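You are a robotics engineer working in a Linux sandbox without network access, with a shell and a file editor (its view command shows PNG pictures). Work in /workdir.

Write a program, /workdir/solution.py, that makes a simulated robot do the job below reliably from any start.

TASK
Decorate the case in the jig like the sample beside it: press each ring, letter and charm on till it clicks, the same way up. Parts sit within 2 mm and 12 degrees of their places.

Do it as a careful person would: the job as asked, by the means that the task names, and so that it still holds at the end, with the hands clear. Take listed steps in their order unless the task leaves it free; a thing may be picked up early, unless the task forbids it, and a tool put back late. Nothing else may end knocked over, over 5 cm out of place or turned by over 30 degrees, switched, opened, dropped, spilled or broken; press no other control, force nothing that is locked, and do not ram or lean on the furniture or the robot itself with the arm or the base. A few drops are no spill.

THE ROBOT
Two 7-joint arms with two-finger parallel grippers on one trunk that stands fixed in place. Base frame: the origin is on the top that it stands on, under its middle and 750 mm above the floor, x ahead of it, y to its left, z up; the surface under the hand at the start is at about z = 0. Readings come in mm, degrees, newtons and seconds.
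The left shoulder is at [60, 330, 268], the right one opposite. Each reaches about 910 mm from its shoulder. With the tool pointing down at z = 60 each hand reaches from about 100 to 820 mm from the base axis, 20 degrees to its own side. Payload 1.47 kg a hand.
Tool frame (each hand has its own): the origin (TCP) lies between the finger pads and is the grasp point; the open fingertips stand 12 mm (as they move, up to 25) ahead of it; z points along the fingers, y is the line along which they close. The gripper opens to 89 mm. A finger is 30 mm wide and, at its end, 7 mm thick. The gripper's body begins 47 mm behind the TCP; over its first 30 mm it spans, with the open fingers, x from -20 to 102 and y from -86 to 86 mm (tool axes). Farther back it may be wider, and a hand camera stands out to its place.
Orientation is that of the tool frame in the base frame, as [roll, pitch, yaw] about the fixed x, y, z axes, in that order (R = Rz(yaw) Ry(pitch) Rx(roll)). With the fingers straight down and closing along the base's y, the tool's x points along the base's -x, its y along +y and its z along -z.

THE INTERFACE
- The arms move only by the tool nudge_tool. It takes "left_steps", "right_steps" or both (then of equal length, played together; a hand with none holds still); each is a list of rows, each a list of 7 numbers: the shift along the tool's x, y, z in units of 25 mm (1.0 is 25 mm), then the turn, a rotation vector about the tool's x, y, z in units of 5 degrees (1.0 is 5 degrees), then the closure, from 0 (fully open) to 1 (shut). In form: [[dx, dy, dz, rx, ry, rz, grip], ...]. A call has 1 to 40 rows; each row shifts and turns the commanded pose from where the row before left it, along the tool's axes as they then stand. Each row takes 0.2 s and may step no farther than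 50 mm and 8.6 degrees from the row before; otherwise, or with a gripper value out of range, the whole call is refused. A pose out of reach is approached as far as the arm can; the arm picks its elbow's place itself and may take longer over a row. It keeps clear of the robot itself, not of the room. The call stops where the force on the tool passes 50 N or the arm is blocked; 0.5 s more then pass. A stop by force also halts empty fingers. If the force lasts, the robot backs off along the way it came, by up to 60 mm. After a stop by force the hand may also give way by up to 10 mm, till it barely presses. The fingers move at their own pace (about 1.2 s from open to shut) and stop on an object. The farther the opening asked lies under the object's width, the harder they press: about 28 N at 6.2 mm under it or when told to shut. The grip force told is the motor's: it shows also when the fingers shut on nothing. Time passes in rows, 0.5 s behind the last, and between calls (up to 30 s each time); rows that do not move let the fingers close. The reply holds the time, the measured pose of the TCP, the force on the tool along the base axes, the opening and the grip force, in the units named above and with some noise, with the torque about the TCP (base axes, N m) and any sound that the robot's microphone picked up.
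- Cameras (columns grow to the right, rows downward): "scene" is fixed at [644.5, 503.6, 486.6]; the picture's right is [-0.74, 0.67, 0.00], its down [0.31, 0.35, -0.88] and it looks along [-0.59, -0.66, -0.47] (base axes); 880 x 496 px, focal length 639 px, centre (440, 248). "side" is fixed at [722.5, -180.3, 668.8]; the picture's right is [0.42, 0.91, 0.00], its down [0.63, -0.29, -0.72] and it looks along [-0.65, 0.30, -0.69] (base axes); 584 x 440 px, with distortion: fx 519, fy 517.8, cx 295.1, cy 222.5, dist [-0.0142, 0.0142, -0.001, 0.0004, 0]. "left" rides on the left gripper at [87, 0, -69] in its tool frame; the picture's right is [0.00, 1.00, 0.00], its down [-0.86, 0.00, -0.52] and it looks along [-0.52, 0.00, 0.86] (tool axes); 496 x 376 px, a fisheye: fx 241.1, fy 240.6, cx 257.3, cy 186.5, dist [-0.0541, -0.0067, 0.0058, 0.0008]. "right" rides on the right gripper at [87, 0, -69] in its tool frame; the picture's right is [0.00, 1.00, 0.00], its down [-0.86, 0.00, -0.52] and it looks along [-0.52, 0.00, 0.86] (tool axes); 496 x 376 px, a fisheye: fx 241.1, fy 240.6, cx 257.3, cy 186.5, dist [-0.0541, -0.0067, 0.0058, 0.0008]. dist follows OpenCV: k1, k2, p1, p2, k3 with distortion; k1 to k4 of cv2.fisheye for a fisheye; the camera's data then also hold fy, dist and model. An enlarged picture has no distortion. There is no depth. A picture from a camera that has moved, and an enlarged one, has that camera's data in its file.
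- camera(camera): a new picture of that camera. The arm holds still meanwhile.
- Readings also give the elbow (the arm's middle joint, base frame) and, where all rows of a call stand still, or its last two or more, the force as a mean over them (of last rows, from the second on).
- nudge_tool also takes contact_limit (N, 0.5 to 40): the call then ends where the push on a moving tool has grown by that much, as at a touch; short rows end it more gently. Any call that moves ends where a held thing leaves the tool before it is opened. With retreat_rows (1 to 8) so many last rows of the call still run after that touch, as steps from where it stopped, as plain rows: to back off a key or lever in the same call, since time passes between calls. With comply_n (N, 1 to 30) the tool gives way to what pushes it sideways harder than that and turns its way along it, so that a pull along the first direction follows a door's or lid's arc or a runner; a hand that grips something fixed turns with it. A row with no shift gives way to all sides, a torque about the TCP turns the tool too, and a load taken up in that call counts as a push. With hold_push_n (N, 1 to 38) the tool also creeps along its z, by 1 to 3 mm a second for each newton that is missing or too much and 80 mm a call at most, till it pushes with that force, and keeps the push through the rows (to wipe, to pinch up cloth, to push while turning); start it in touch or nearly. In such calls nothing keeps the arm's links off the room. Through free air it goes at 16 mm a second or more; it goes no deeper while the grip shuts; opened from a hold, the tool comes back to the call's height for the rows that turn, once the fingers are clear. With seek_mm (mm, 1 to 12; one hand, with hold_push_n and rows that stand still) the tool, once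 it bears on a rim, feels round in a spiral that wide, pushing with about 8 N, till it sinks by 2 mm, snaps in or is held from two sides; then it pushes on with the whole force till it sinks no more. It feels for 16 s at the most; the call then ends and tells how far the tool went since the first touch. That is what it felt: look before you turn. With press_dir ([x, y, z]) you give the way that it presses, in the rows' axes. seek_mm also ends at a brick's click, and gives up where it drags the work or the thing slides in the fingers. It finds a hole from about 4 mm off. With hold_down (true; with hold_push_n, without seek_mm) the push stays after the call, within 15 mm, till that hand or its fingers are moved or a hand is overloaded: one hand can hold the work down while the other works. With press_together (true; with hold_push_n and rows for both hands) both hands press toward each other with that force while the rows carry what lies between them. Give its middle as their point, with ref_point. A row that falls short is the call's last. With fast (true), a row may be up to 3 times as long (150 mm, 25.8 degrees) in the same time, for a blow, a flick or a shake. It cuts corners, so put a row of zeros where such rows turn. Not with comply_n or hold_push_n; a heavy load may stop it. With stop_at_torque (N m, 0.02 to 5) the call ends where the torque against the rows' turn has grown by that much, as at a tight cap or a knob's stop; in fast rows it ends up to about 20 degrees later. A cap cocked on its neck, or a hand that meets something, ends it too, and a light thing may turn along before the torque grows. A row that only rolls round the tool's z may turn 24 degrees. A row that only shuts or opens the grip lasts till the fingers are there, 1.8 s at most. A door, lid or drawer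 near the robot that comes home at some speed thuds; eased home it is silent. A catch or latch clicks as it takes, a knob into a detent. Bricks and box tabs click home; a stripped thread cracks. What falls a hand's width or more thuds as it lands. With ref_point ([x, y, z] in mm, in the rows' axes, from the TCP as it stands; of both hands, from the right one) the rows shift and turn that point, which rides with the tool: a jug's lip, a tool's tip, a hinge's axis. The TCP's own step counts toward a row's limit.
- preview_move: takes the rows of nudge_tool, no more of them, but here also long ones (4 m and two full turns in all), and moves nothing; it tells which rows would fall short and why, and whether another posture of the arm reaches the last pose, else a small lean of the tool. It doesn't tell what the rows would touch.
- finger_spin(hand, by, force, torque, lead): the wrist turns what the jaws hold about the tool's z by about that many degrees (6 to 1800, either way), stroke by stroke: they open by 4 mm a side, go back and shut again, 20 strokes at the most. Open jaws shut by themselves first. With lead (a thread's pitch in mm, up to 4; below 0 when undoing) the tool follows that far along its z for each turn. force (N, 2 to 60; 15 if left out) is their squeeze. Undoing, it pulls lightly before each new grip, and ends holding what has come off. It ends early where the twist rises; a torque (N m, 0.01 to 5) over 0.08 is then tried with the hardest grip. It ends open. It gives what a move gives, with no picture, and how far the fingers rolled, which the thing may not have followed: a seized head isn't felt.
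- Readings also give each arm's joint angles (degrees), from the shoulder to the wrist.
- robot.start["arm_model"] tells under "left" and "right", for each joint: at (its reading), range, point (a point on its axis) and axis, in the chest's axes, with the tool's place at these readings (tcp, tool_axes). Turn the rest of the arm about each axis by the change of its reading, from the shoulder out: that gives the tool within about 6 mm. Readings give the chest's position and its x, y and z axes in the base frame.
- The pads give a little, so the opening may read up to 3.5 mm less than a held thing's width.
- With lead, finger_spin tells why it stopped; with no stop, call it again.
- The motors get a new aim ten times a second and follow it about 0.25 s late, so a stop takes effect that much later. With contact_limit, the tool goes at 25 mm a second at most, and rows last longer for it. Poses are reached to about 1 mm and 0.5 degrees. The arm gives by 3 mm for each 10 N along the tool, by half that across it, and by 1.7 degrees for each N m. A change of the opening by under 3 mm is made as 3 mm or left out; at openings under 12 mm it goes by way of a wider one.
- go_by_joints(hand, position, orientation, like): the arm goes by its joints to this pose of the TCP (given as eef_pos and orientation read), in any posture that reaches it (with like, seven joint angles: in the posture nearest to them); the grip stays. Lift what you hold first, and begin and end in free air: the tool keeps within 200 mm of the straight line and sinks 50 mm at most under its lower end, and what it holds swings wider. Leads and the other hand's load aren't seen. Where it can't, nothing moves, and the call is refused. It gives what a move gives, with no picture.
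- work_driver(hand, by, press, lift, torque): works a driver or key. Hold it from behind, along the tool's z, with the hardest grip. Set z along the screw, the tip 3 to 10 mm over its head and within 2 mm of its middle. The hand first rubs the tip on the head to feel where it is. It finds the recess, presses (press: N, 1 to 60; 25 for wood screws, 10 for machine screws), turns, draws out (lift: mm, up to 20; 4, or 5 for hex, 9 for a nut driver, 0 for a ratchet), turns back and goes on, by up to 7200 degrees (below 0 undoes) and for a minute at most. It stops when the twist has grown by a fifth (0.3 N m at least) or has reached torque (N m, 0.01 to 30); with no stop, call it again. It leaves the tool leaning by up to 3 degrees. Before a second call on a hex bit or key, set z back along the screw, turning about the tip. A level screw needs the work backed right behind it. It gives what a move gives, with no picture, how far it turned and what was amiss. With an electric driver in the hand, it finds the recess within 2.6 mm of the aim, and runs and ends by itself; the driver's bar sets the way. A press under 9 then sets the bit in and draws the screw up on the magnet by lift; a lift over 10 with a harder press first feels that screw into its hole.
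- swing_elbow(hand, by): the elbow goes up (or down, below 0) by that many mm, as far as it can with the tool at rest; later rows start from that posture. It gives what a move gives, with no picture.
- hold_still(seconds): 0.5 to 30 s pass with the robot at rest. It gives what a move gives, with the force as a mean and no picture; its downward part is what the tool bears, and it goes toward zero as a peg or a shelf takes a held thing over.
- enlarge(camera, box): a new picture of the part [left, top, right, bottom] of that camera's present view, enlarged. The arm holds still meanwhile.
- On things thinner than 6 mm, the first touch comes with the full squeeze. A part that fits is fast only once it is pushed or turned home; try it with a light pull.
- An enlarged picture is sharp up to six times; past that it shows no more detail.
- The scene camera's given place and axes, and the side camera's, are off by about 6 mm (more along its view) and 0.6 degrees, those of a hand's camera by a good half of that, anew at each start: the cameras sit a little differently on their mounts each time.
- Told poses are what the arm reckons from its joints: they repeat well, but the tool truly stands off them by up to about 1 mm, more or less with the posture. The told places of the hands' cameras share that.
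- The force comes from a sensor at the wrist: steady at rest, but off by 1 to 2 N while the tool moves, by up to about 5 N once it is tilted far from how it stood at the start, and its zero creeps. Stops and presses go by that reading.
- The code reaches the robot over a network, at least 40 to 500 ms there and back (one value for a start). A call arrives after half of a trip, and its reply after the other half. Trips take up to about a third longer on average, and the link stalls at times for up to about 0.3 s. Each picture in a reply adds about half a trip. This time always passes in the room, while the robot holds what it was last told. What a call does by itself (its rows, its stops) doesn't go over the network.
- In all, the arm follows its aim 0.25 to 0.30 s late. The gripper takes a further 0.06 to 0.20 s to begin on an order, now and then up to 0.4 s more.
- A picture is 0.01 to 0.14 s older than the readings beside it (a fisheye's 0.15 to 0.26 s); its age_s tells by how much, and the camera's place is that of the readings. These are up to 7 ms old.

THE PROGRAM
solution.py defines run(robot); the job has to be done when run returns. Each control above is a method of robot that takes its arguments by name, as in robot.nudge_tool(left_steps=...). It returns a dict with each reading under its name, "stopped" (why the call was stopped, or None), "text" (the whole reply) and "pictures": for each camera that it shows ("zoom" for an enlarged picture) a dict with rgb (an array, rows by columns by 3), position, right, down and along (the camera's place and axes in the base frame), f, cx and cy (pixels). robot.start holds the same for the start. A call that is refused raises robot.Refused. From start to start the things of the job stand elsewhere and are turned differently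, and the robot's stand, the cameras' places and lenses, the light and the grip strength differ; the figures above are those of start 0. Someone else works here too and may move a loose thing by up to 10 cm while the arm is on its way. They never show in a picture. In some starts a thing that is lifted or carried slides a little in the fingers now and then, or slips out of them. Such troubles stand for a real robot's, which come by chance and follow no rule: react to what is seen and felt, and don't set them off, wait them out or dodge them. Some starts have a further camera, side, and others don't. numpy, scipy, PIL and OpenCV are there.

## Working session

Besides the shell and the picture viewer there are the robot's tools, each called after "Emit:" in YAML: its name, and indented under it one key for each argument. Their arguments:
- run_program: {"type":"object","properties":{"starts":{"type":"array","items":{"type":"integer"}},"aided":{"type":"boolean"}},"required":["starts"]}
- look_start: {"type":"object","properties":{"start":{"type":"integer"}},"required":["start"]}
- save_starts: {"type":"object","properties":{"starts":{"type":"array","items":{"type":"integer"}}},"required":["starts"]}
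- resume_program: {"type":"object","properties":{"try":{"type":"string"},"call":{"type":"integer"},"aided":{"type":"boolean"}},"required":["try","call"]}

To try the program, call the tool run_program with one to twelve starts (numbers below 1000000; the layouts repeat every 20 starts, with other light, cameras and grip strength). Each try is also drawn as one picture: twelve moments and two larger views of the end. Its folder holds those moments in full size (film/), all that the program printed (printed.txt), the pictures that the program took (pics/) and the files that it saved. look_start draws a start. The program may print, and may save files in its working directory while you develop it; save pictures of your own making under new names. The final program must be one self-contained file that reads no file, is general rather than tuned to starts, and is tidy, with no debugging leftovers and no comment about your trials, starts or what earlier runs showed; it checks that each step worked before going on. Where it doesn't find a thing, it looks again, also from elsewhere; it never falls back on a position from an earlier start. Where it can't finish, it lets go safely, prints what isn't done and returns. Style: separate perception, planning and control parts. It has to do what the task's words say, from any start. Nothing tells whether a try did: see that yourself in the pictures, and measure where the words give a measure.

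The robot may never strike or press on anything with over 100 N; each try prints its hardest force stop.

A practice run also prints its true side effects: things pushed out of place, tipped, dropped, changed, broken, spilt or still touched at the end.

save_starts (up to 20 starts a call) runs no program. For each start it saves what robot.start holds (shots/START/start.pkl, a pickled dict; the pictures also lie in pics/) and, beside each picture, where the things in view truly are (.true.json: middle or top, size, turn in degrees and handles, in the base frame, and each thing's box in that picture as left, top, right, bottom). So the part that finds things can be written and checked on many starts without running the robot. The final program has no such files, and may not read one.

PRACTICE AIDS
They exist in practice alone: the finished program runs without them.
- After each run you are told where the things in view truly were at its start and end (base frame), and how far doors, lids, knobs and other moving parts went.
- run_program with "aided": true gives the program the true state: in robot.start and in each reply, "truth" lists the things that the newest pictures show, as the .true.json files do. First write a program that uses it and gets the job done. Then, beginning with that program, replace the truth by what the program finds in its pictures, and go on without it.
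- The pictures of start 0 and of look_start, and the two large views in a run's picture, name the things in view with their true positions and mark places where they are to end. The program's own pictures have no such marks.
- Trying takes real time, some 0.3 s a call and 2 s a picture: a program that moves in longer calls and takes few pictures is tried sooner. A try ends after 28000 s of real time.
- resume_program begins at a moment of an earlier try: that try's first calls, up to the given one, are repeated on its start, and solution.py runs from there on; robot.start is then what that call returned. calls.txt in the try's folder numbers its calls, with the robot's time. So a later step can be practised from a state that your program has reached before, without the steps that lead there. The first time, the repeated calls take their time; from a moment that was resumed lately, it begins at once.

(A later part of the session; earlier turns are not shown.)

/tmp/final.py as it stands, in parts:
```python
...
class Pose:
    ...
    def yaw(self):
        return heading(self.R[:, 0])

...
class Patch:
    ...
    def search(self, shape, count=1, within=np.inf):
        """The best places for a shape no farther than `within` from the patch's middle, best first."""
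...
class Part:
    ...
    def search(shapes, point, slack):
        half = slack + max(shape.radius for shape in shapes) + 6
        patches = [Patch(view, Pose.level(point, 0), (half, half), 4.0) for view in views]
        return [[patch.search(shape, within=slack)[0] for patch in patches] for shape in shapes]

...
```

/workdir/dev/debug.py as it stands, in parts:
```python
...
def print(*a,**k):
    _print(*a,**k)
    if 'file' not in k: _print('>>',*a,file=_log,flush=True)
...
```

Emit:
run_program:
  starts: [4,7,14,6,8,9,10,11]
  aided: true

```text
start 4: the program ran to its end; ended at 861 s after 672 calls; force stops 0; side effects: none; picture: runs/021_start4/film.png
truly, at the start (base frame, mm): lens ring middle [271.0, -5.0, 29.0], turned -90.0 degrees; lens ring middle [221.0, -55.0, 29.0], turned -90.0 degrees; lens ring middle [321.0, -219.0, 29.0], turned -90.0 degrees; star charm middle [172.0, -219.0, 30.0], turned -90.0 degrees; gem charm middle [321.0, -5.0, 30.0], turned -90.0 degrees; red letter tile middle [221.0, -267.0, 30.0], turned -90.0 degrees; yellow letter tile middle [171.0, -5.0, 30.0], turned -90.0 degrees; yellow letter tile middle [271.0, -267.0, 30.0], turned -90.0 degrees; blue letter tile middle [321.0, -55.0, 30.0], turned -90.0 degrees; blue letter tile middle [221.0, -219.0, 30.0], turned -90.0 degrees; green letter tile middle [271.0, -55.0, 30.0], turned -90.0 degrees; orange letter tile middle [321.0, -267.0, 30.0], turned -90.0 degrees; heart charm middle [170.0, -267.0, 30.0], turned -90.0 degrees; finger ring holder middle [221.0, -5.0, 30.0], turned -90.0 degrees; flower charm middle [271.0, -219.0, 30.0], turned -90.0 degrees; print key middle [527.0, -28.0, 83.0], slid to -0.0 (shut 0.0, open 2.0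)
truly, at the end (base frame, mm): lens ring middle [336.0, -116.0, 34.0], turned -89.0 degrees; lens ring middle [294.0, -116.0, 34.0], turned -89.0 degrees; lens ring middle [315.0, -116.0, 34.0], turned -89.0 degrees; star charm middle [335.0, -156.0, 34.0], turned -90.0 degrees; gem charm middle [301.0, -156.0, 35.0], turned -90.0 degrees; red letter tile middle [268.0, -111.0, 34.0], turned -90.0 degrees; yellow letter tile middle [267.0, -147.0, 34.0], turned -90.0 degrees; yellow letter tile middle [267.0, -129.0, 34.0], turned -90.0 degrees; blue letter tile middle [267.0, -165.0, 34.0], turned -90.0 degrees; blue letter tile middle [239.0, -120.0, 34.0], turned -90.0 degrees; green letter tile middle [238.0, -138.0, 34.0], turned -90.0 degrees; orange letter tile middle [238.0, -156.0, 34.0], turned -90.0 degrees; heart charm middle [207.0, -111.0, 34.0], turned -91.0 degrees; finger ring holder middle [207.0, -138.0, 35.0], turned -90.0 degrees; flower charm middle [207.0, -165.0, 34.0], turned -89.0 degrees; sealer arm middle [514.0, 350.0, 152.0], turned to -20.0 degrees (shut -20.0, open 0.0)
truly, parts that move: print key slides from 0 (shut) to 2 (open) mm: -0 at the start, -0 to -0 on the way, -0 at the end; sealer arm turns from -20 (shut) to 0 (open) degrees: -20 at the start, -20 to -20 on the way, -20 at the end; curing lamp start key slides from 0 (shut) to 2 (open) mm: -0 at the start, -0 to -0 on the way, -0 at the end
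15 of 15 parts are on.
cpu 114 views 196

start 7: the program ran to its end; ended at 917 s after 647 calls; force stops 0; side effects: none; picture: runs/021_start7/film.png
truly, at the start (base frame, mm): lens ring middle [271.0, -5.0, 29.0], turned -90.0 degrees; lens ring middle [221.0, -55.0, 29.0], turned -90.0 degrees; lens ring middle [321.0, -219.0, 29.0], turned -90.0 degrees; star charm middle [172.0, -219.0, 30.0], turned -90.0 degrees; gem charm middle [321.0, -5.0, 30.0], turned -90.0 degrees; red letter tile middle [221.0, -267.0, 30.0], turned -90.0 degrees; yellow letter tile middle [171.0, -5.0, 30.0], turned -90.0 degrees; yellow letter tile middle [271.0, -267.0, 30.0], turned -90.0 degrees; blue letter tile middle [321.0, -55.0, 30.0], turned -90.0 degrees; blue letter tile middle [221.0, -219.0, 30.0], turned -90.0 degrees; green letter tile middle [271.0, -55.0, 30.0], turned -90.0 degrees; orange letter tile middle [321.0, -267.0, 30.0], turned -90.0 degrees; heart charm middle [170.0, -267.0, 30.0], turned -90.0 degrees; finger ring holder middle [221.0, -5.0, 30.0], turned -90.0 degrees; flower charm middle [271.0, -219.0, 30.0], turned -90.0 degrees; print key middle [527.0, -28.0, 83.0], slid to -0.0 (shut 0.0, open 2.0)
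truly, at the end (base frame, mm): lens ring middle [336.0, -117.0, 34.0], turned -90.0 degrees; lens ring middle [294.0, -117.0, 34.0], turned -90.0 degrees; lens ring middle [315.0, -117.0, 34.0], turned -90.0 degrees; star charm middle [335.0, -157.0, 34.0], turned -90.0 degrees; gem charm middle [302.0, -157.0, 35.0], turned -100.0 degrees; red letter tile middle [268.0, -112.0, 34.0], turned -91.0 degrees; yellow letter tile middle [268.0, -148.0, 34.0], turned -90.0 degrees; yellow letter tile middle [268.0, -130.0, 34.0], turned -90.0 degrees; blue letter tile middle [268.0, -166.0, 34.0], turned -90.0 degrees; blue letter tile middle [239.0, -121.0, 34.0], turned -90.0 degrees; green letter tile middle [239.0, -139.0, 34.0], turned -90.0 degrees; orange letter tile middle [239.0, -157.0, 34.0], turned -90.0 degrees; heart charm middle [207.0, -112.0, 34.0], turned -90.0 degrees; finger ring holder middle [208.0, -139.0, 35.0], turned -90.0 degrees; flower charm middle [208.0, -166.0, 34.0], turned -90.0 degrees; sealer arm middle [514.0, 350.0, 152.0], turned to -20.0 degrees (shut -20.0, open 0.0)
truly, parts that move: print key slides from 0 (shut) to 2 (open) mm: -0 at the start, -0 to -0 on the way, -0 at the end; sealer arm turns from -20 (shut) to 0 (open) degrees: -20 at the start, -20 to -20 on the way, -20 at the end; curing lamp start key slides from 0 (shut) to 2 (open) mm: -0 at the start, -0 to -0 on the way, -0 at the end
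15 of 15 parts are on.
cpu 115 views 196

start 14: the program ran to its end; ended at 942 s after 639 calls; force stops 0; side effects: none; picture: runs/021_start14/film.png
truly, at the start (base frame, mm): lens ring middle [321.0, 145.0, 29.0], turned -90.0 degrees; lens ring middle [271.0, 95.0, 29.0], turned -90.0 degrees; lens ring middle [371.0, -69.0, 29.0], turned -90.0 degrees; star charm middle [222.0, -69.0, 30.0], turned -90.0 degrees; gem charm middle [371.0, 145.0, 30.0], turned -90.0 degrees; red letter tile middle [271.0, -117.0, 30.0], turned -90.0 degrees; yellow letter tile middle [221.0, 145.0, 30.0], turned -90.0 degrees; yellow letter tile middle [321.0, -117.0, 30.0], turned -90.0 degrees; blue letter tile middle [371.0, 95.0, 30.0], turned -90.0 degrees; blue letter tile middle [271.0, -69.0, 30.0], turned -90.0 degrees; green letter tile middle [321.0, 95.0, 30.0], turned -90.0 degrees; orange letter tile middle [371.0, -117.0, 30.0], turned -90.0 degrees; heart charm middle [220.0, -117.0, 30.0], turned -90.0 degrees; finger ring holder middle [271.0, 145.0, 30.0], turned -90.0 degrees; flower charm middle [321.0, -69.0, 30.0], turned -90.0 degrees; curing lamp start key middle [545.0, -62.0, 63.0], slid to -0.0 (shut 0.0, open 2.0)
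truly, at the end (base frame, mm): lens ring middle [386.0, 34.0, 34.0], turned -90.0 degrees; lens ring middle [344.0, 34.0, 34.0], turned -90.0 degrees; lens ring middle [365.0, 34.0, 34.0], turned -90.0 degrees; star charm middle [385.0, -6.0, 34.0], turned -90.0 degrees; gem charm middle [352.0, -6.0, 35.0], turned -90.0 degrees; red letter tile middle [318.0, 39.0, 34.0], turned -90.0 degrees; yellow letter tile middle [318.0, 3.0, 34.0], turned -90.0 degrees; yellow letter tile middle [318.0, 21.0, 34.0], turned -90.0 degrees; blue letter tile middle [318.0, -15.0, 34.0], turned -90.0 degrees; blue letter tile middle [289.0, 30.0, 34.0], turned -90.0 degrees; green letter tile middle [289.0, 12.0, 34.0], turned -90.0 degrees; orange letter tile middle [289.0, -6.0, 34.0], turned -90.0 degrees; heart charm middle [257.0, 39.0, 34.0], turned -90.0 degrees; finger ring holder middle [258.0, 12.0, 35.0], turned -89.0 degrees; flower charm middle [258.0, -15.0, 34.0], turned -90.0 degrees; sealer time dial middle [407.0, 500.0, 34.0], turned to -45.0 degrees (shut -45.0, open 45.0)
truly, parts that move: curing lamp start key slides from 0 (shut) to 2 (open) mm: -0 at the start, -0 to -0 on the way, -0 at the end; sealer time dial turns from -45 (shut) to 45 (open) degrees: -45 at the start, -45 to -45 on the way, -45 at the end
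15 of 15 parts are on.
cpu 113 views 194

start 6: the program ran to its end; ended at 931 s after 636 calls; force stops 0; side effects: none; picture: runs/021_start6/film.png
truly, at the start (base frame, mm): lens ring middle [271.0, -5.0, 29.0], turned -90.0 degrees; lens ring middle [221.0, -55.0, 29.0], turned -90.0 degrees; lens ring middle [321.0, -219.0, 29.0], turned -90.0 degrees; star charm middle [172.0, -219.0, 30.0], turned -90.0 degrees; gem charm middle [321.0, -5.0, 30.0], turned -90.0 degrees; red letter tile middle [221.0, -267.0, 30.0], turned -90.0 degrees; yellow letter tile middle [171.0, -5.0, 30.0], turned -90.0 degrees; yellow letter tile middle [271.0, -267.0, 30.0], turned -90.0 degrees; blue letter tile middle [321.0, -55.0, 30.0], turned -90.0 degrees; blue letter tile middle [221.0, -219.0, 30.0], turned -90.0 degrees; green letter tile middle [271.0, -55.0, 30.0], turned -90.0 degrees; orange letter tile middle [321.0, -267.0, 30.0], turned -90.0 degrees; heart charm middle [170.0, -267.0, 30.0], turned -90.0 degrees; finger ring holder middle [221.0, -5.0, 30.0], turned -90.0 degrees; flower charm middle [271.0, -219.0, 30.0], turned -90.0 degrees; parcel scale tare button middle [464.0, -465.0, 19.0], slid to -0.0 (shut 0.0, open 2.0)
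truly, at the end (base frame, mm): lens ring middle [336.0, -116.0, 34.0], turned -89.0 degrees; lens ring middle [294.0, -116.0, 34.0], turned -90.0 degrees; lens ring middle [315.0, -116.0, 34.0], turned -89.0 degrees; star charm middle [335.0, -156.0, 34.0], turned -90.0 degrees; gem charm middle [302.0, -156.0, 35.0], turned -92.0 degrees; red letter tile middle [268.0, -111.0, 34.0], turned -90.0 degrees; yellow letter tile middle [268.0, -129.0, 34.0], turned -90.0 degrees; yellow letter tile middle [268.0, -147.0, 34.0], turned -90.0 degrees; blue letter tile middle [239.0, -120.0, 34.0], turned -90.0 degrees; blue letter tile middle [268.0, -165.0, 34.0], turned -90.0 degrees; green letter tile middle [239.0, -138.0, 34.0], turned -90.0 degrees; orange letter tile middle [239.0, -156.0, 34.0], turned -90.0 degrees; heart charm middle [207.0, -111.0, 34.0], turned -90.0 degrees; finger ring holder middle [208.0, -138.0, 35.0], turned -90.0 degrees; flower charm middle [208.0, -165.0, 34.0], turned -90.0 degrees; sealer arm middle [511.0, 355.0, 152.0], turned to -20.0 degrees (shut -20.0, open 0.0)
truly, parts that move: parcel scale tare button slides from 0 (shut) to 2 (open) mm: -0 at the start, -0 to -0 on the way, -0 at the end; sealer arm turns from -20 (shut) to 0 (open) degrees: -20 at the start, -20 to -20 on the way, -20 at the end; print key slides from 0 (shut) to 2 (open) mm: -0 at the start, -0 to -0 on the way, -0 at the end
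15 of 15 parts are on.
cpu 118 views 199

start 8: the program ran to its end; ended at 834 s after 641 calls; force stops 0; side effects: none; picture: runs/021_start8/film.png
truly, at the start (base frame, mm): lens ring middle [321.0, 95.0, 29.0], turned -90.0 degrees; lens ring middle [271.0, 45.0, 29.0], turned -90.0 degrees; lens ring middle [371.0, -119.0, 29.0], turned -90.0 degrees; star charm middle [222.0, -119.0, 30.0], turned -90.0 degrees; gem charm middle [371.0, 95.0, 30.0], turned -90.0 degrees; red letter tile middle [271.0, -167.0, 30.0], turned -90.0 degrees; yellow letter tile middle [221.0, 95.0, 30.0], turned -90.0 degrees; yellow letter tile middle [321.0, -167.0, 30.0], turned -90.0 degrees; blue letter tile middle [371.0, 45.0, 30.0], turned -90.0 degrees; blue letter tile middle [271.0, -119.0, 30.0], turned -90.0 degrees; green letter tile middle [321.0, 45.0, 30.0], turned -90.0 degrees; orange letter tile middle [371.0, -167.0, 30.0], turned -90.0 degrees; heart charm middle [220.0, -167.0, 30.0], turned -90.0 degrees; finger ring holder middle [271.0, 95.0, 30.0], turned -90.0 degrees; flower charm middle [321.0, -119.0, 30.0], turned -90.0 degrees; print key middle [577.0, 72.0, 83.0], slid to -0.0 (shut 0.0, open 2.0)
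truly, at the end (base frame, mm): lens ring middle [386.0, -16.0, 34.0], turned -90.0 degrees; lens ring middle [344.0, -16.0, 34.0], turned -90.0 degrees; lens ring middle [365.0, -16.0, 34.0], turned -89.0 degrees; star charm middle [385.0, -56.0, 34.0], turned -90.0 degrees; gem charm middle [352.0, -56.0, 35.0], turned -89.0 degrees; red letter tile middle [318.0, -11.0, 34.0], turned -90.0 degrees; yellow letter tile middle [318.0, -47.0, 34.0], turned -90.0 degrees; yellow letter tile middle [318.0, -29.0, 34.0], turned -90.0 degrees; blue letter tile middle [318.0, -65.0, 34.0], turned -90.0 degrees; blue letter tile middle [289.0, -20.0, 34.0], turned -90.0 degrees; green letter tile middle [289.0, -38.0, 34.0], turned -90.0 degrees; orange letter tile middle [289.0, -56.0, 34.0], turned -90.0 degrees; heart charm middle [257.0, -11.0, 34.0], turned -90.0 degrees; finger ring holder middle [258.0, -38.0, 35.0], turned -90.0 degrees; flower charm middle [258.0, -65.0, 34.0], turned -90.0 degrees; sealer time dial middle [407.0, 450.0, 34.0], turned to -45.0 degrees (shut -45.0, open 45.0)
truly, parts that move: print key slides from 0 (shut) to 2 (open) mm: -0 at the start, -0 to -0 on the way, -0 at the end; sealer time dial turns from -45 (shut) to 45 (open) degrees: -45 at the start, -45 to -45 on the way, -45 at the end
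15 of 15 parts are on.
cpu 112 views 194

start 9: the program ran to its end; ended at 999 s after 682 calls; force stops 0; side effects: none; picture: runs/021_start9/film.png
truly, at the start (base frame, mm): lens ring middle [321.0, 145.0, 29.0], turned -90.0 degrees; lens ring middle [271.0, 95.0, 29.0], turned -90.0 degrees; lens ring middle [371.0, -69.0, 29.0], turned -90.0 degrees; star charm middle [222.0, -69.0, 30.0], turned -90.0 degrees; gem charm middle [371.0, 145.0, 30.0], turned -90.0 degrees; red letter tile middle [271.0, -117.0, 30.0], turned -90.0 degrees; yellow letter tile middle [221.0, 145.0, 30.0], turned -90.0 degrees; yellow letter tile middle [321.0, -117.0, 30.0], turned -90.0 degrees; blue letter tile middle [371.0, 95.0, 30.0], turned -90.0 degrees; blue letter tile middle [271.0, -69.0, 30.0], turned -90.0 degrees; green letter tile middle [321.0, 95.0, 30.0], turned -90.0 degrees; orange letter tile middle [371.0, -117.0, 30.0], turned -90.0 degrees; heart charm middle [220.0, -117.0, 30.0], turned -90.0 degrees; finger ring holder middle [271.0, 145.0, 30.0], turned -90.0 degrees; flower charm middle [321.0, -69.0, 30.0], turned -90.0 degrees; print key middle [577.0, 122.0, 83.0], slid to -0.0 (shut 0.0, open 2.0)
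truly, at the end (base frame, mm): lens ring middle [386.0, 34.0, 34.0], turned -90.0 degrees; lens ring middle [344.0, 34.0, 34.0], turned -90.0 degrees; lens ring middle [365.0, 34.0, 34.0], turned -90.0 degrees; star charm middle [385.0, -6.0, 34.0], turned -90.0 degrees; gem charm middle [352.0, -6.0, 35.0], turned -90.0 degrees; red letter tile middle [318.0, 39.0, 34.0], turned -90.0 degrees; yellow letter tile middle [318.0, 21.0, 34.0], turned -90.0 degrees; yellow letter tile middle [318.0, 3.0, 34.0], turned -90.0 degrees; blue letter tile middle [318.0, -15.0, 34.0], turned -90.0 degrees; blue letter tile middle [289.0, 30.0, 34.0], turned -90.0 degrees; green letter tile middle [289.0, 12.0, 34.0], turned -90.0 degrees; orange letter tile middle [289.0, -6.0, 34.0], turned -90.0 degrees; heart charm middle [257.0, 39.0, 34.0], turned -90.0 degrees; finger ring holder middle [258.0, 12.0, 35.0], turned -91.0 degrees; flower charm middle [258.0, -15.0, 34.0], turned -91.0 degrees; sealer time dial middle [407.0, 500.0, 34.0], turned to -45.0 degrees (shut -45.0, open 45.0)
truly, parts that move: print key slides from 0 (shut) to 2 (open) mm: -0 at the start, -0 to -0 on the way, -0 at the end; sealer time dial turns from -45 (shut) to 45 (open) degrees: -45 at the start, -45 to -45 on the way, -45 at the end
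15 of 15 parts are on.
cpu 115 views 198

start 10: the program ran to its end; ended at 1033 s after 667 calls; force stops 0; side effects: none; picture: runs/021_start10/film.png
truly, at the start (base frame, mm): lens ring middle [321.0, -5.0, 29.0], turned -90.0 degrees; lens ring middle [271.0, -55.0, 29.0], turned -90.0 degrees; lens ring middle [371.0, -219.0, 29.0], turned -90.0 degrees; star charm middle [222.0, -219.0, 30.0], turned -90.0 degrees; gem charm middle [371.0, -5.0, 30.0], turned -90.0 degrees; red letter tile middle [271.0, -267.0, 30.0], turned -90.0 degrees; yellow letter tile middle [221.0, -5.0, 30.0], turned -90.0 degrees; yellow letter tile middle [321.0, -267.0, 30.0], turned -90.0 degrees; blue letter tile middle [371.0, -55.0, 30.0], turned -90.0 degrees; blue letter tile middle [271.0, -219.0, 30.0], turned -90.0 degrees; green letter tile middle [321.0, -55.0, 30.0], turned -90.0 degrees; orange letter tile middle [371.0, -267.0, 30.0], turned -90.0 degrees; heart charm middle [220.0, -267.0, 30.0], turned -90.0 degrees; finger ring holder middle [271.0, -5.0, 30.0], turned -90.0 degrees; flower charm middle [321.0, -219.0, 30.0], turned -90.0 degrees; parcel scale tare button middle [514.0, -465.0, 19.0], slid to -0.0 (shut 0.0, open 2.0)
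truly, at the end (base frame, mm): lens ring middle [385.0, -116.0, 34.0], turned -90.0 degrees; lens ring middle [343.0, -116.0, 34.0], turned -90.0 degrees; lens ring middle [364.0, -116.0, 34.0], turned -89.0 degrees; star charm middle [385.0, -156.0, 34.0], turned -89.0 degrees; gem charm middle [351.0, -156.0, 35.0], turned -88.0 degrees; red letter tile middle [317.0, -111.0, 34.0], turned -90.0 degrees; yellow letter tile middle [317.0, -129.0, 34.0], turned -90.0 degrees; yellow letter tile middle [317.0, -147.0, 34.0], turned -90.0 degrees; blue letter tile middle [317.0, -165.0, 34.0], turned -90.0 degrees; blue letter tile middle [288.0, -120.0, 34.0], turned -90.0 degrees; green letter tile middle [288.0, -138.0, 34.0], turned -90.0 degrees; orange letter tile middle [288.0, -156.0, 34.0], turned -90.0 degrees; heart charm middle [257.0, -111.0, 34.0], turned -90.0 degrees; finger ring holder middle [257.0, -138.0, 35.0], turned -90.0 degrees; flower charm middle [257.0, -165.0, 34.0], turned -90.0 degrees; sponge middle [300.0, -450.0, 16.0]
truly, parts that move: parcel scale tare button slides from 0 (shut) to 2 (open) mm: -0 at the start, -0 to -0 on the way, -0 at the end
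15 of 15 parts are on.
cpu 115 views 198

start 11: the program ran to its end; ended at 1061 s after 746 calls; force stops 0; side effects: none; picture: runs/021_start11/film.png
truly, at the start (base frame, mm): lens ring middle [271.0, -5.0, 29.0], turned -90.0 degrees; lens ring middle [221.0, -55.0, 29.0], turned -90.0 degrees; lens ring middle [321.0, -219.0, 29.0], turned -90.0 degrees; star charm middle [172.0, -219.0, 30.0], turned -90.0 degrees; gem charm middle [321.0, -5.0, 30.0], turned -90.0 degrees; red letter tile middle [221.0, -267.0, 30.0], turned -90.0 degrees; yellow letter tile middle [171.0, -5.0, 30.0], turned -90.0 degrees; yellow letter tile middle [271.0, -267.0, 30.0], turned -90.0 degrees; blue letter tile middle [321.0, -55.0, 30.0], turned -90.0 degrees; blue letter tile middle [221.0, -219.0, 30.0], turned -90.0 degrees; green letter tile middle [271.0, -55.0, 30.0], turned -90.0 degrees; orange letter tile middle [321.0, -267.0, 30.0], turned -90.0 degrees; heart charm middle [170.0, -267.0, 30.0], turned -90.0 degrees; finger ring holder middle [221.0, -5.0, 30.0], turned -90.0 degrees; flower charm middle [271.0, -219.0, 30.0], turned -90.0 degrees; print key middle [527.0, -28.0, 83.0], slid to -0.0 (shut 0.0, open 2.0)
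truly, at the end (base frame, mm): lens ring middle [337.0, -116.0, 34.0], turned -89.0 degrees; lens ring middle [295.0, -116.0, 34.0], turned -91.0 degrees; lens ring middle [316.0, -116.0, 34.0], turned -94.0 degrees; star charm middle [336.0, -156.0, 34.0], turned -90.0 degrees; gem charm middle [303.0, -156.0, 35.0], turned -90.0 degrees; red letter tile middle [269.0, -111.0, 34.0], turned -90.0 degrees; yellow letter tile middle [269.0, -147.0, 34.0], turned -90.0 degrees; yellow letter tile middle [269.0, -129.0, 34.0], turned -90.0 degrees; blue letter tile middle [268.0, -165.0, 34.0], turned -90.0 degrees; blue letter tile middle [240.0, -120.0, 34.0], turned -91.0 degrees; green letter tile middle [240.0, -138.0, 34.0], turned -90.0 degrees; orange letter tile middle [240.0, -156.0, 34.0], turned -90.0 degrees; heart charm middle [208.0, -111.0, 34.0], turned -90.0 degrees; finger ring holder middle [209.0, -138.0, 35.0], turned -90.0 degrees; flower charm middle [208.0, -165.0, 34.0], turned -91.0 degrees; sealer arm middle [514.0, 350.0, 152.0], turned to -20.0 degrees (shut -20.0, open 0.0)
truly, parts that move: print key slides from 0 (shut) to 2 (open) mm: -0 at the start, -0 to -0 on the way, -0 at the end; sealer arm turns from -20 (shut) to 0 (open) degrees: -20 at the start, -20 to -20 on the way, -20 at the end; curing lamp start key slides from 0 (shut) to 2 (open) mm: -0 at the start, -0 to -0 on the way, -0 at the end
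Setback with the star at (54, -20) mm from the case's middle: the part didn't come to rest on the stud
15 of 15 parts are on.
cpu 121 views 204
```

```bash
cd /workdir; cp -r src /tmp/src_021; for s in 7 6 10; do grep -A16 "== the gem" runs/021_start$s/log.txt | grep -v parked | cut -c1-240 | sed '/^inspect/,$d'; done; echo; grep -A40 "== the star" runs/021_start11/log.txt | grep -v parked | cut -c1-240 | sed '/== the gem/,$d'; grep -h "   gem " runs/021_start*/log.txt
```

```text
== the gem at (26, -14) mm from the case's middle likeness 0.36 1.00 t 802
    stud [ 301.69 -157.03   30.7 ] view 161
    part [321.57  -5.69  33.6 ] (array([-0.85,  0.41, -0.39]), np.float64(0.0)) [('gem charm', [321.0, -5.0, 30.0], -90.0, 0)]
    held [ 0.09  0.   18.28] seen off [ 0.15 -0.13] at [320.45  -5.65  33.32] [('gem charm', [321.0, -5.0, 30.0], -90.0, 0)] view 164
PICK the gem at (26, -14) mm from the case's middle left yaw 165 dir 75 off 0 part [320.72  -5.28  33.22] 0.0 view 164 t818 F [0.9, -0.4, 0.7] w 16.7 CLICK
    held [ 0.09  0.   18.28] seen off [-0.    0.28] at [ 301.85 -154.95   56.32] [('gem charm', [303.0, -155.0, 53.0], -90.0, 0)] view 165
    touch 1.52 err [ 0.3 -0.4] t826 F [0.6, -0.4, 1.3] w 16.7 
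    touch 1.32 err [ 0.1  -0.49] t830 F [0.6, -0.4, 1.1] w 16.7 
    touch 1.82 err [-0.3  -0.09] t834 F [0.7, -0.1, 0.9] w 16.7 
    touch 1.42 err [ 0.3 -1.1] t838 F [0.3, -0.4, 1.1] w 16.7 
    touch 1.52 err [ 0.1 -0.7] t842 F [0.7, -0.3, 1.3] w 16.7 
    touch 1.62 err [ 0.6  -0.09] t846 F [0.8, 0.1, 1.1] w 16.7 
    touch 1.92 err [0.5  0.82] t850 F [1.2, 0.3, 1.1] w 16.7 
    touch 2.62 err [ 0.5  -0.88] t854 F [1.1, -0.4, 0.5] w 16.7 
    touch 1.32 err [ 0.4  -0.49] t858 F [0.8, -0.6, 1.1] w 16.7 
    press 16 [ 0.3 -0.1  0. ] t860 F [0.5, -0.3, 2.1] w 16.7 
    press 24 [0.  0.1 0. ] t863 F [-0.2, 0.0, 2.8] w 16.7 
== the gem at (29, -18) mm from the case's middle likeness 0.58 1.00 t 845
    stud [ 301.3  -156.86   30.3 ] view 164
    part [320.72  -5.78  34.5 ] (array([0.31, 0.22, 0.1 ]), np.float64(-0.2)) [('gem charm', [321.0, -5.0, 30.0], -90.0, 0)]
    held [-0.27  0.   18.69] seen off [0.1 0. ] at [320.78  -6.1   34.61] [('gem charm', [321.0, -6.0, 30.0], -90.0, 0)] view 167
PICK the gem at (29, -18) mm from the case's middle left yaw 165 dir 75 off 0 part [321.03  -5.56  34.61] -0.2 view 167 t861 F [0.1, 0.3, -0.3] w 16.7 CLICK
    held [-0.27  0.   18.69] seen off [0.45 0.1 ] at [ 301.66 -154.27   56.01] [('gem charm', [302.0, -154.0, 51.0], -92.0, 0)] view 168
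    touch 2.21 err [-0.28 -1.17] t868 F [-0.7, -0.1, 0.6] w 16.7 
    touch 3.81 err [ 0.24 -0.37] t871 F [0.1, 0.5, -0.3] w 16.7 
    touch 2.31 err [-0.48 -1.17] t876 F [-0.8, 0.0, 0.8] w 16.7 
    press 16 [ 0.2 -0.3 -0.1] t878 F [-1.3, 0.8, 2.1] w 16.7 
    press 24 [-0.3  0.1 -1.4] t880 F [-2.2, -0.3, 1.2] w 16.7 CLICK
== the gem at (29, -17) mm from the case's middle likeness 0.70 1.00 t 946
    stud [ 350.77 -156.45   30.  ] view 163
    part [371.1   -5.22  33.45] (array([-0.07,  0.09,  0.51]), np.float64(0.1)) [('gem charm', [371.0, -5.0, 30.0], -90.0, 0)]
    held [-0.47  0.   18.64] seen off [0.35 0.18] at [370.89  -4.54  34.16] [('gem charm', [371.0, -5.0, 30.0], -90.0, 0)] view 166
PICK the gem at (29, -17) mm from the case's middle right yaw -165 dir 105 off 0 part [371.03  -5.13  33.96] 0.1 view 166 t970 F [0.3, 0.0, -0.3] w 16.8 CLICK
    held [-0.47  0.   18.64] seen off [ 1.09 -0.03] at [ 349.7  -153.47   56.36] [('gem charm', [350.0, -153.0, 51.0], -88.0, 0)] view 167
    touch 4.36 err [0.68 0.13] t978 F [0.4, -0.2, 0.3] w 16.8 
    touch 2.96 err [0.28 0.53] t983 F [0.4, -0.2, 0.7] w 16.8 
    press 16 [ 0.4 -0.3 -1.3] t985 F [-0.1, -0.6, 1.2] w 16.8 CLICK

== the star at (54, -20) mm from the case's middle likeness 0.58 1.00 t 854
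    stud [ 334.49 -157.49   30.7 ] view 156
    part [ 171.7  -220.26   33.39] (array([0.43, 0.25, 0.74]), np.float64(-0.2)) [('star charm', [173.0, -219.0, 30.0], -90.0, 0)]
    held [-0.57  1.05 18.97] seen off [ 0.37 -0.32] at [ 171.87 -220.9    34.33] [('star charm', [172.0, -220.0, 30.0], -90.0, 0)] view 159
PICK the star at (54, -20) mm from the case's middle left yaw 162 dir 72 off 0 part [ 172.13 -220.01   34.13] -0.2 view 159 t881 F [-0.1, -0.2, 0.1] w 19.6 CLICK
    held [-0.57  1.05 18.97] seen off [ 0.37 -0.17] at [ 335.4  -155.01   56.43] [('star charm', [336.0, -154.0, 52.0], -90.0, 0)] view 160
    touch 5.53 err [ 0.42 -0.21] t888 F [-0.1, -0.2, 0.7] w 19.6 
>> Setback with the star at (54, -20) mm from the case's middle: the part didn't come to rest on the stud
RECOVER [ 172.6 -218.9   56.2] t898 F [0.1, -0.1, -0.1] w 23.1  view 161
inspect left [ 173. -219.   31.] t 912.5 view 164 ['star[ 171.3 -220.    35.1]0.84']
== the star at (54, -20) mm from the case's middle likeness 0.72 1.00 t 912
    stud [ 334.26 -157.29   30.7 ] view 164
    part [ 171.34 -220.04   35.09] (array([ 0.35, -0.06, -1.14]), np.float64(-0.3)) [('star charm', [172.0, -219.0, 30.0], -90.0, 0)]
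    held [ 0.04  1.05 18.26] seen off [-0.27 -0.36] at [ 171.72 -220.09   33.85] [('star charm', [173.0, -219.0, 30.0], -91.0, 0)] view 167
PICK the star at (54, -20) mm from the case's middle left yaw 90 dir 0 off 0 part [ 171.69 -220.09   33.95] -0.3 view 167 t932 F [0.1, -0.3, -0.1] w 19.6 
    held [ 0.04  1.05 18.26] seen off [-0.44 -0.4 ] at [ 336.65 -157.37   57.24] [('star charm', [337.0, -156.0, 53.0], -90.0, 0)] view 168
    touch 2.44 err [-0.01 -0.64] t941 F [-0.1, -0.5, 0.7] w 19.6 
    touch 1.04 err [ 0.49 -0.55] t945 F [0.0, 0.0, 0.8] w 19.6 
    press 16 [ 0.1 -0.3  0. ] t947 F [-0.6, 0.3, 1.7] w 19.6 
    press 24 [-0.7  0.1 -1.1] t950 F [-0.2, -0.3, 0.8] w 19.6 CLICK
   gem         [ 29.42 -17.19] -0.0 [0.05 0.   0.69] q 0.90 115
   gem         [ 21.48 -19.39] -0.1 [-0.03  0.01  0.67] q 0.85 120
   gem         [ 33.5  -16.88] 0.5 [0.07 0.05 0.73] q 0.67 146
   gem         [ 25.22 -17.44] 0.1 [-0.17  0.04  0.46] q 0.83 138
   gem         [ 29.38 -17.57] 0.1 [-0.05 -0.01  0.87] q 0.90 133
   gem         [ 26.04 -13.66] 0.2 [0.22 0.02 0.78] q 0.80 106
   gem         [ 32.41 -16.35] 0.1 [0.05 0.02 0.59] q 0.83 120
   gem         [ 29.84 -14.72] 0.1 [-0.07  0.12  0.63] q 0.84 138
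```

```bash
cd /workdir && grep -A30 "== the gem" runs/021_start7/log.txt | grep -v parked | cut -c1-900 | tail -12; python3 - <<'EOF'
import re,glob,numpy as np,collections
T=collections.defaultdict(list)
for f in sorted(glob.glob('runs/021_*/log.txt')):
    cur=None
    for l in open(f):
        if l.startswith('=='): cur=dict(name=l[7:].split(' at')[0],t=[],p=[],s=f[14:-8]); T[cur['name']].append(cur)
        m=re.match(r'    touch (\S+)',l)
        if m: cur['t'].append(float(m[1]))
        m=re.match(r'    press (\S+) \[(.*)\].* w (\S+)',l)
        if m: cur['p'].append(m[1]+('t' if float(m[3])<3 else ''))
for n,v in T.items():
    print(n,'first touch',np.round(np.percentile([c['t'][0] for c in v],[0,10,50,90,100]),1),'last',np.round(np.percentile([c['t'][-1] for c in v],[0,10,50,90,100]),1),'n',collections.Counter(len(c['t']) for c in v).most_common())
    print('    ',collections.Counter(' '.join(c['p']) for c in v).most_common())
EOF
```

```text
    touch 1.52 err [ 0.1 -0.7] t842 F [0.7, -0.3, 1.3] w 16.7 
    touch 1.62 err [ 0.6  -0.09] t846 F [0.8, 0.1, 1.1] w 16.7 
    touch 1.92 err [0.5  0.82] t850 F [1.2, 0.3, 1.1] w 16.7 
    touch 2.62 err [ 0.5  -0.88] t854 F [1.1, -0.4, 0.5] w 16.7 
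    touch 1.32 err [ 0.4  -0.49] t858 F [0.8, -0.6, 1.1] w 16.7 
    press 16 [ 0.3 -0.1  0. ] t860 F [0.5, -0.3, 2.1] w 16.7 
    press 24 [0.  0.1 0. ] t863 F [-0.2, 0.0, 2.8] w 16.7 
    press 32 [-0.3  0.3 -1.1] t866 F [0.4, 0.2, 0.7] w 16.7 CLICK
inspect left [ 276. -143.   31.] t 879.4 view 196 ['lens ring[ 336.  -117.8   37.8]0.97', 'lens ring[ 294.2 -117.6   37.5]0.96', 'lens ring[ 315.2 -117.6   37.5]0.96', 'heart[ 208.3 -112.5   38.8]0.83', 'letter[ 239.2 -139.2   38.6]0.69', 'ring holder[ 208.4 -139.4   39.1]0.85', 'letter[ 239.1 -121.2   38.3]0.75', 'letter[ 239.3 -157.4   39.3]0.84', 'letter[ 268.2 -148.5   39.3]0.89', 'flower[ 208.3 -166.4   38.5]0.75', 'letter[ 267.6 -112.4   35.7]0.84', 'letter[ 268.4 -166.3   39.9]0.81', 'letter[ 268.3 -130.5   39.2]0.87', 'gem[ 302.2 -157.5   39.9]0.85', 'star[ 334.  -157.5   39.2]0.78']
RECOVER [ 208.8 -172.7  195.9] t879 F [0.8, -0.2, 0.7] w 20.9 CLICK view 196
>> 15 of 15 parts are on.
>> cpu 115 views 196
letter first touch [1.  1.9 2.9 3.5 4.1] last [0.2 0.9 1.8 2.4 2.8] n [(2, 50), (4, 2), (13, 1), (18, 1), (6, 1), (10, 1)]
     [('16 24', 25), ('16 24 32', 20), ('16', 10), ('16 24 24t', 1)]
ring holder first touch [2.6 2.8 3.2 3.7 3.8] last [1.6 1.8 2.  2.5 2.5] n [(2, 7), (4, 1)]
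     [('16 24', 4), ('16 24 32 40', 2), ('16 24 32', 2)]
flower first touch [0.7 1.  2.1 2.8 3. ] last [0.6 0.7 1.1 1.6 1.8] n [(2, 6), (5, 1), (8, 1)]
     [('16 24', 5), ('16 24 32', 2), ('16', 1)]
heart first touch [1.1 1.6 2.7 2.9 2.9] last [-0.3  0.3  1.3  1.7  1.8] n [(2, 8)]
     [('16 24 32', 3), ('16 24', 3), ('16', 2)]
lens ring first touch [2.3 2.6 3.1 3.6 4.2] last [1.3 1.4 1.8 2.2 2.8] n [(2, 21), (10, 1), (5, 1), (6, 1)]
     [('16 24 32', 9), ('16 24', 6), ('16', 6), ('16 24 24t', 2), ('16 24 24t 32t', 1)]
star first touch [2.1 2.2 2.7 3.5 5.5] last [0.8 0.9 1.1 2.4 5.5] n [(2, 8), (1, 1)]
     [('16 24', 7), ('16 24 32', 1), ('', 1)]
gem first touch [1.5 1.7 2.7 3.8 4.4] last [1.3 1.4 1.8 2.5 3. ] n [(2, 4), (8, 1), (3, 1), (9, 1), (4, 1)]
     [('16 24', 3), ('16', 2), ('16 24 32', 2), ('16 24 32 24t', 1)]
```

```bash
cd /workdir && python3 - <<'EOF'
import re,glob,numpy as np,collections
for f in sorted(glob.glob('runs/021_*/log.txt')):
    blocks=open(f).read().split('\n== ')[1:]
    for b in blocks:
        t=re.findall(r'touch (\S+) err \[(.*?)\] t\d+ F \[(.*?)\]',b)
        if len(t)>=5:
            print(f[5:17],b[:30],re.search(r'(left|right) yaw.*off \S+',b)[0],re.findall(r'seen off (\[.*?\])',b))
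            print('    ',' '.join(x[0] for x in t))
            print('    ',' '.join('(%.1f,%.1f)'%tuple(map(float,x[1].split())) for x in t[:9]))
            print('    ',re.search(r'stud \[.*?\]',b)[0],re.findall(r'at (\[.*?\]) \[\((.*?)\)',b)[1:2])
EOF
```

```text
021_start10/ the flower at (-65, -26) mm fr right yaw 120 dir 30 off -7 ['[-0.45 -0.05]', '[0.25 0.  ]']
     1.12 1.82 2.72 2.42 1.52
     (1.2,0.5) (0.4,0.3) (0.7,0.4) (1.2,0.3) (0.5,0.3)
     stud [ 257.33 -165.17   30.  ] [('[ 255.17 -166.78   56.69]', "'flower charm', [255.0, -167.0, 53.0], -90.0, 0")]
021_start11/ the letter at (-42, 17) mm fro left yaw 90 dir 0 off 7 ['[-0.82 -0.45]', '[-0.79  0.2 ]']
     1.18 1.58 1.28 1.48 1.38 1.38 1.78 2.98 2.78 2.58 2.58 2.68 1.38
     (0.9,-0.1) (-0.0,-0.2) (-1.3,-0.2) (-0.5,-0.4) (0.6,-0.3) (0.7,0.1) (0.5,0.3) (-0.4,0.6) (-0.2,-0.5)
     stud [ 239.01 -121.71   30.7 ] [('[ 236.25 -121.74   56.49]', "'blue letter tile', [236.0, -120.0, 52.0], -90.0, 0")]
021_start11/ the lens ring at (14, 21) mm f left yaw 180 dir 90 off -3.5 ['[-0.11 -0.31]', '[-0.07  0.19]']
     2.34 1.84 2.34 2.44 2.14 1.94 2.24 2.44 3.44 1.74
     (-0.4,-1.4) (0.1,0.1) (-0.8,-0.1) (-0.1,-0.2) (-0.1,0.1) (0.8,-0.1) (0.1,0.8) (-0.4,0.8) (-0.5,-0.2)
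     stud [ 294.82 -117.37   30.7 ] [('[ 294.84 -114.16   54.43]', "'lens ring', [294.0, -114.0, 51.0], -90.0, 2")]
021_start11/ the lens ring at (56, 20) mm f right yaw 180 dir 90 off -3.5 ['[-0.51  0.04]', '[-0.55  0.02]']
     3.89 3.39 3.69 3.29 1.79
     (0.4,0.4) (0.5,0.1) (0.3,-0.1) (-0.1,0.4) (1.0,0.3)
     stud [ 335.47 -117.39   29.6 ] [('[ 335.09 -114.69   53.38]', "'lens ring', [336.0, -115.0, 51.0], -90.0, 8")]
021_start11/ the gem at (21, -19) mm from t left yaw 165 dir 75 off 0 ['[-0.3 -0.3]', '[-0.21 -0.03]']
     1.80 1.60 1.80 1.50 1.70 1.80 3.10 1.70
     (-0.7,-1.4) (0.0,-0.1) (-0.8,-0.4) (-0.2,-0.5) (0.3,-0.8) (0.5,-0.3) (-0.3,-0.5) (-0.3,-0.5)
     stud [ 303.   -157.28   30.7 ] [('[ 303.42 -154.38   56.1 ]', "'gem charm', [303.0, -154.0, 52.0], -90.0, 0")]
021_start14/ the lens ring at (68, 23) mm f left yaw -180 dir 90 off -3.5 ['[-0.02 -0.26]', '[-0.09 -0.15]']
     3.26 2.86 3.26 3.06 2.96 1.66
     (0.4,0.2) (-0.1,-1.4) (0.5,0.6) (1.3,0.4) (0.7,0.0) (0.9,0.7)
     stud [385.98  34.05  30.2 ] [('[386.39  31.51  53.96]', "'lens ring', [386.0, 32.0, 51.0], -90.0, 0")]
021_start4/l the letter at (-9, 10) mm from left yaw 90 dir 0 off 0 ['[-0.24 -0.37]', '[-0.02 -0.49]']
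     2.45 1.95 2.35 2.05 2.05 2.45 2.25 2.45 2.45 2.05 2.35 1.95 2.75 2.35 3.45 2.85 2.65 2.05
     (-1.2,-0.5) (0.0,0.1) (0.0,0.3) (0.0,-0.9) (0.5,-0.2) (1.0,-0.2) (0.4,0.9) (-0.3,0.6) (-1.3,0.2)
     stud [ 266.29 -130.11   30.1 ] [('[ 268.9  -129.36   55.65]', "'yellow letter tile', [269.0, -129.0, 51.0], -90.0, 0")]
021_start7/l the gem at (26, -14) mm from t left yaw 165 dir 75 off 0 ['[ 0.15 -0.13]', '[-0.    0.28]']
     1.52 1.32 1.82 1.42 1.52 1.62 1.92 2.62 1.32
     (0.3,-0.4) (0.1,-0.5) (-0.3,-0.1) (0.3,-1.1) (0.1,-0.7) (0.6,-0.1) (0.5,0.8) (0.5,-0.9) (0.4,-0.5)
     stud [ 301.69 -157.03   30.7 ] [('[ 301.85 -154.95   56.32]', "'gem charm', [303.0, -155.0, 53.0], -90.0, 0")]
021_start8/l the letter at (-2, -7) mm from right yaw -90 dir 0 off -7 ['[ 0.06 -1.28]', '[-0.11  0.61]']
     1.05 1.15 2.45 2.65 1.55 1.25
     (1.4,0.5) (0.5,-0.1) (-0.6,-0.1) (0.2,0.2) (-0.3,-0.3) (0.4,0.1)
     stud [317.66 -47.44  30.1 ] [('[315.41 -47.36  56.24]', "'yellow letter tile', [316.0, -47.0, 53.0], -90.0, 0")]
021_start9/l the flower at (-64, -23) mm fr left yaw 120 dir 30 off -7 ['[-0.42  0.3 ]', '[0.38 0.07]']
     0.73 0.63 1.33 0.73 1.33 1.03 0.73 0.63
     (0.9,0.3) (-0.0,-0.4) (-1.0,-0.3) (0.3,-0.5) (-0.4,-1.1) (0.1,-0.8) (0.1,-0.1) (0.2,0.0)
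     stud [257.54 -14.    29.9 ] [('[254.64 -14.32  56.66]', "'flower charm', [255.0, -15.0, 54.0], -90.0, 0")]
021_start9/l the letter at (-4, -24) mm fro left yaw 92 dir 0 off -7 ['[-0.22  0.01]', '[-0.08  0.37]']
     1.49 1.09 1.49 1.09 0.99 0.89 0.89 1.29 1.99 0.69
     (1.1,0.5) (-0.0,0.8) (-0.8,0.4) (-0.4,-0.4) (0.5,-0.4) (0.6,-0.5) (-0.0,0.4) (-0.6,0.5) (0.2,-0.3)
     stud [317.64 -14.48  29.9 ] [('[314.76 -14.23  56.17]', "'blue letter tile', [315.0, -15.0, 53.0], -89.0, 0")]
```

```bash
cd /workdir && ls && ls src dev && wc -l src/*.py && ls runs | tail -20
```

```text
dev
pics
runs
shots
solution.py
src
start0
dev:
base.py
build.sh
check.py
collect.py
data.py
debug.py
e1.py
e2.py
e3.py
e4.py
e5.py
ed.py
geo.py
kin.py
lib.py
mont.py
mounts.pkl
reach.py
reach2.py
reach3.py
t1.py
t10.py
t11.py
t12.py
t13.py
t14.py
t15.py
t16.py
t2.py
t3.py
t4.py
t5.py
t6.py
t7.py
t8.py
t9.py

src:
a_head.py
b_view.py
c_shapes.py
d_edges.py
e_cases.py
f_parts.py
h_plan.py
m_arm.py
n_scout.py
p_job.py
   89 src/a_head.py
   43 src/b_view.py
   74 src/c_shapes.py
  129 src/d_edges.py
  105 src/e_cases.py
   91 src/f_parts.py
  146 src/h_plan.py
  187 src/m_arm.py
  237 src/n_scout.py
  232 src/p_job.py
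 1333 total
014_start3
015_start3
016_start1
016_start14
016_start2
016_start4
016_start5
016_start7
017_start7
018_start7
019_start7
020_start7
021_start10
021_start11
021_start14
021_start4
021_start6
021_start7
021_start8
021_start9
```

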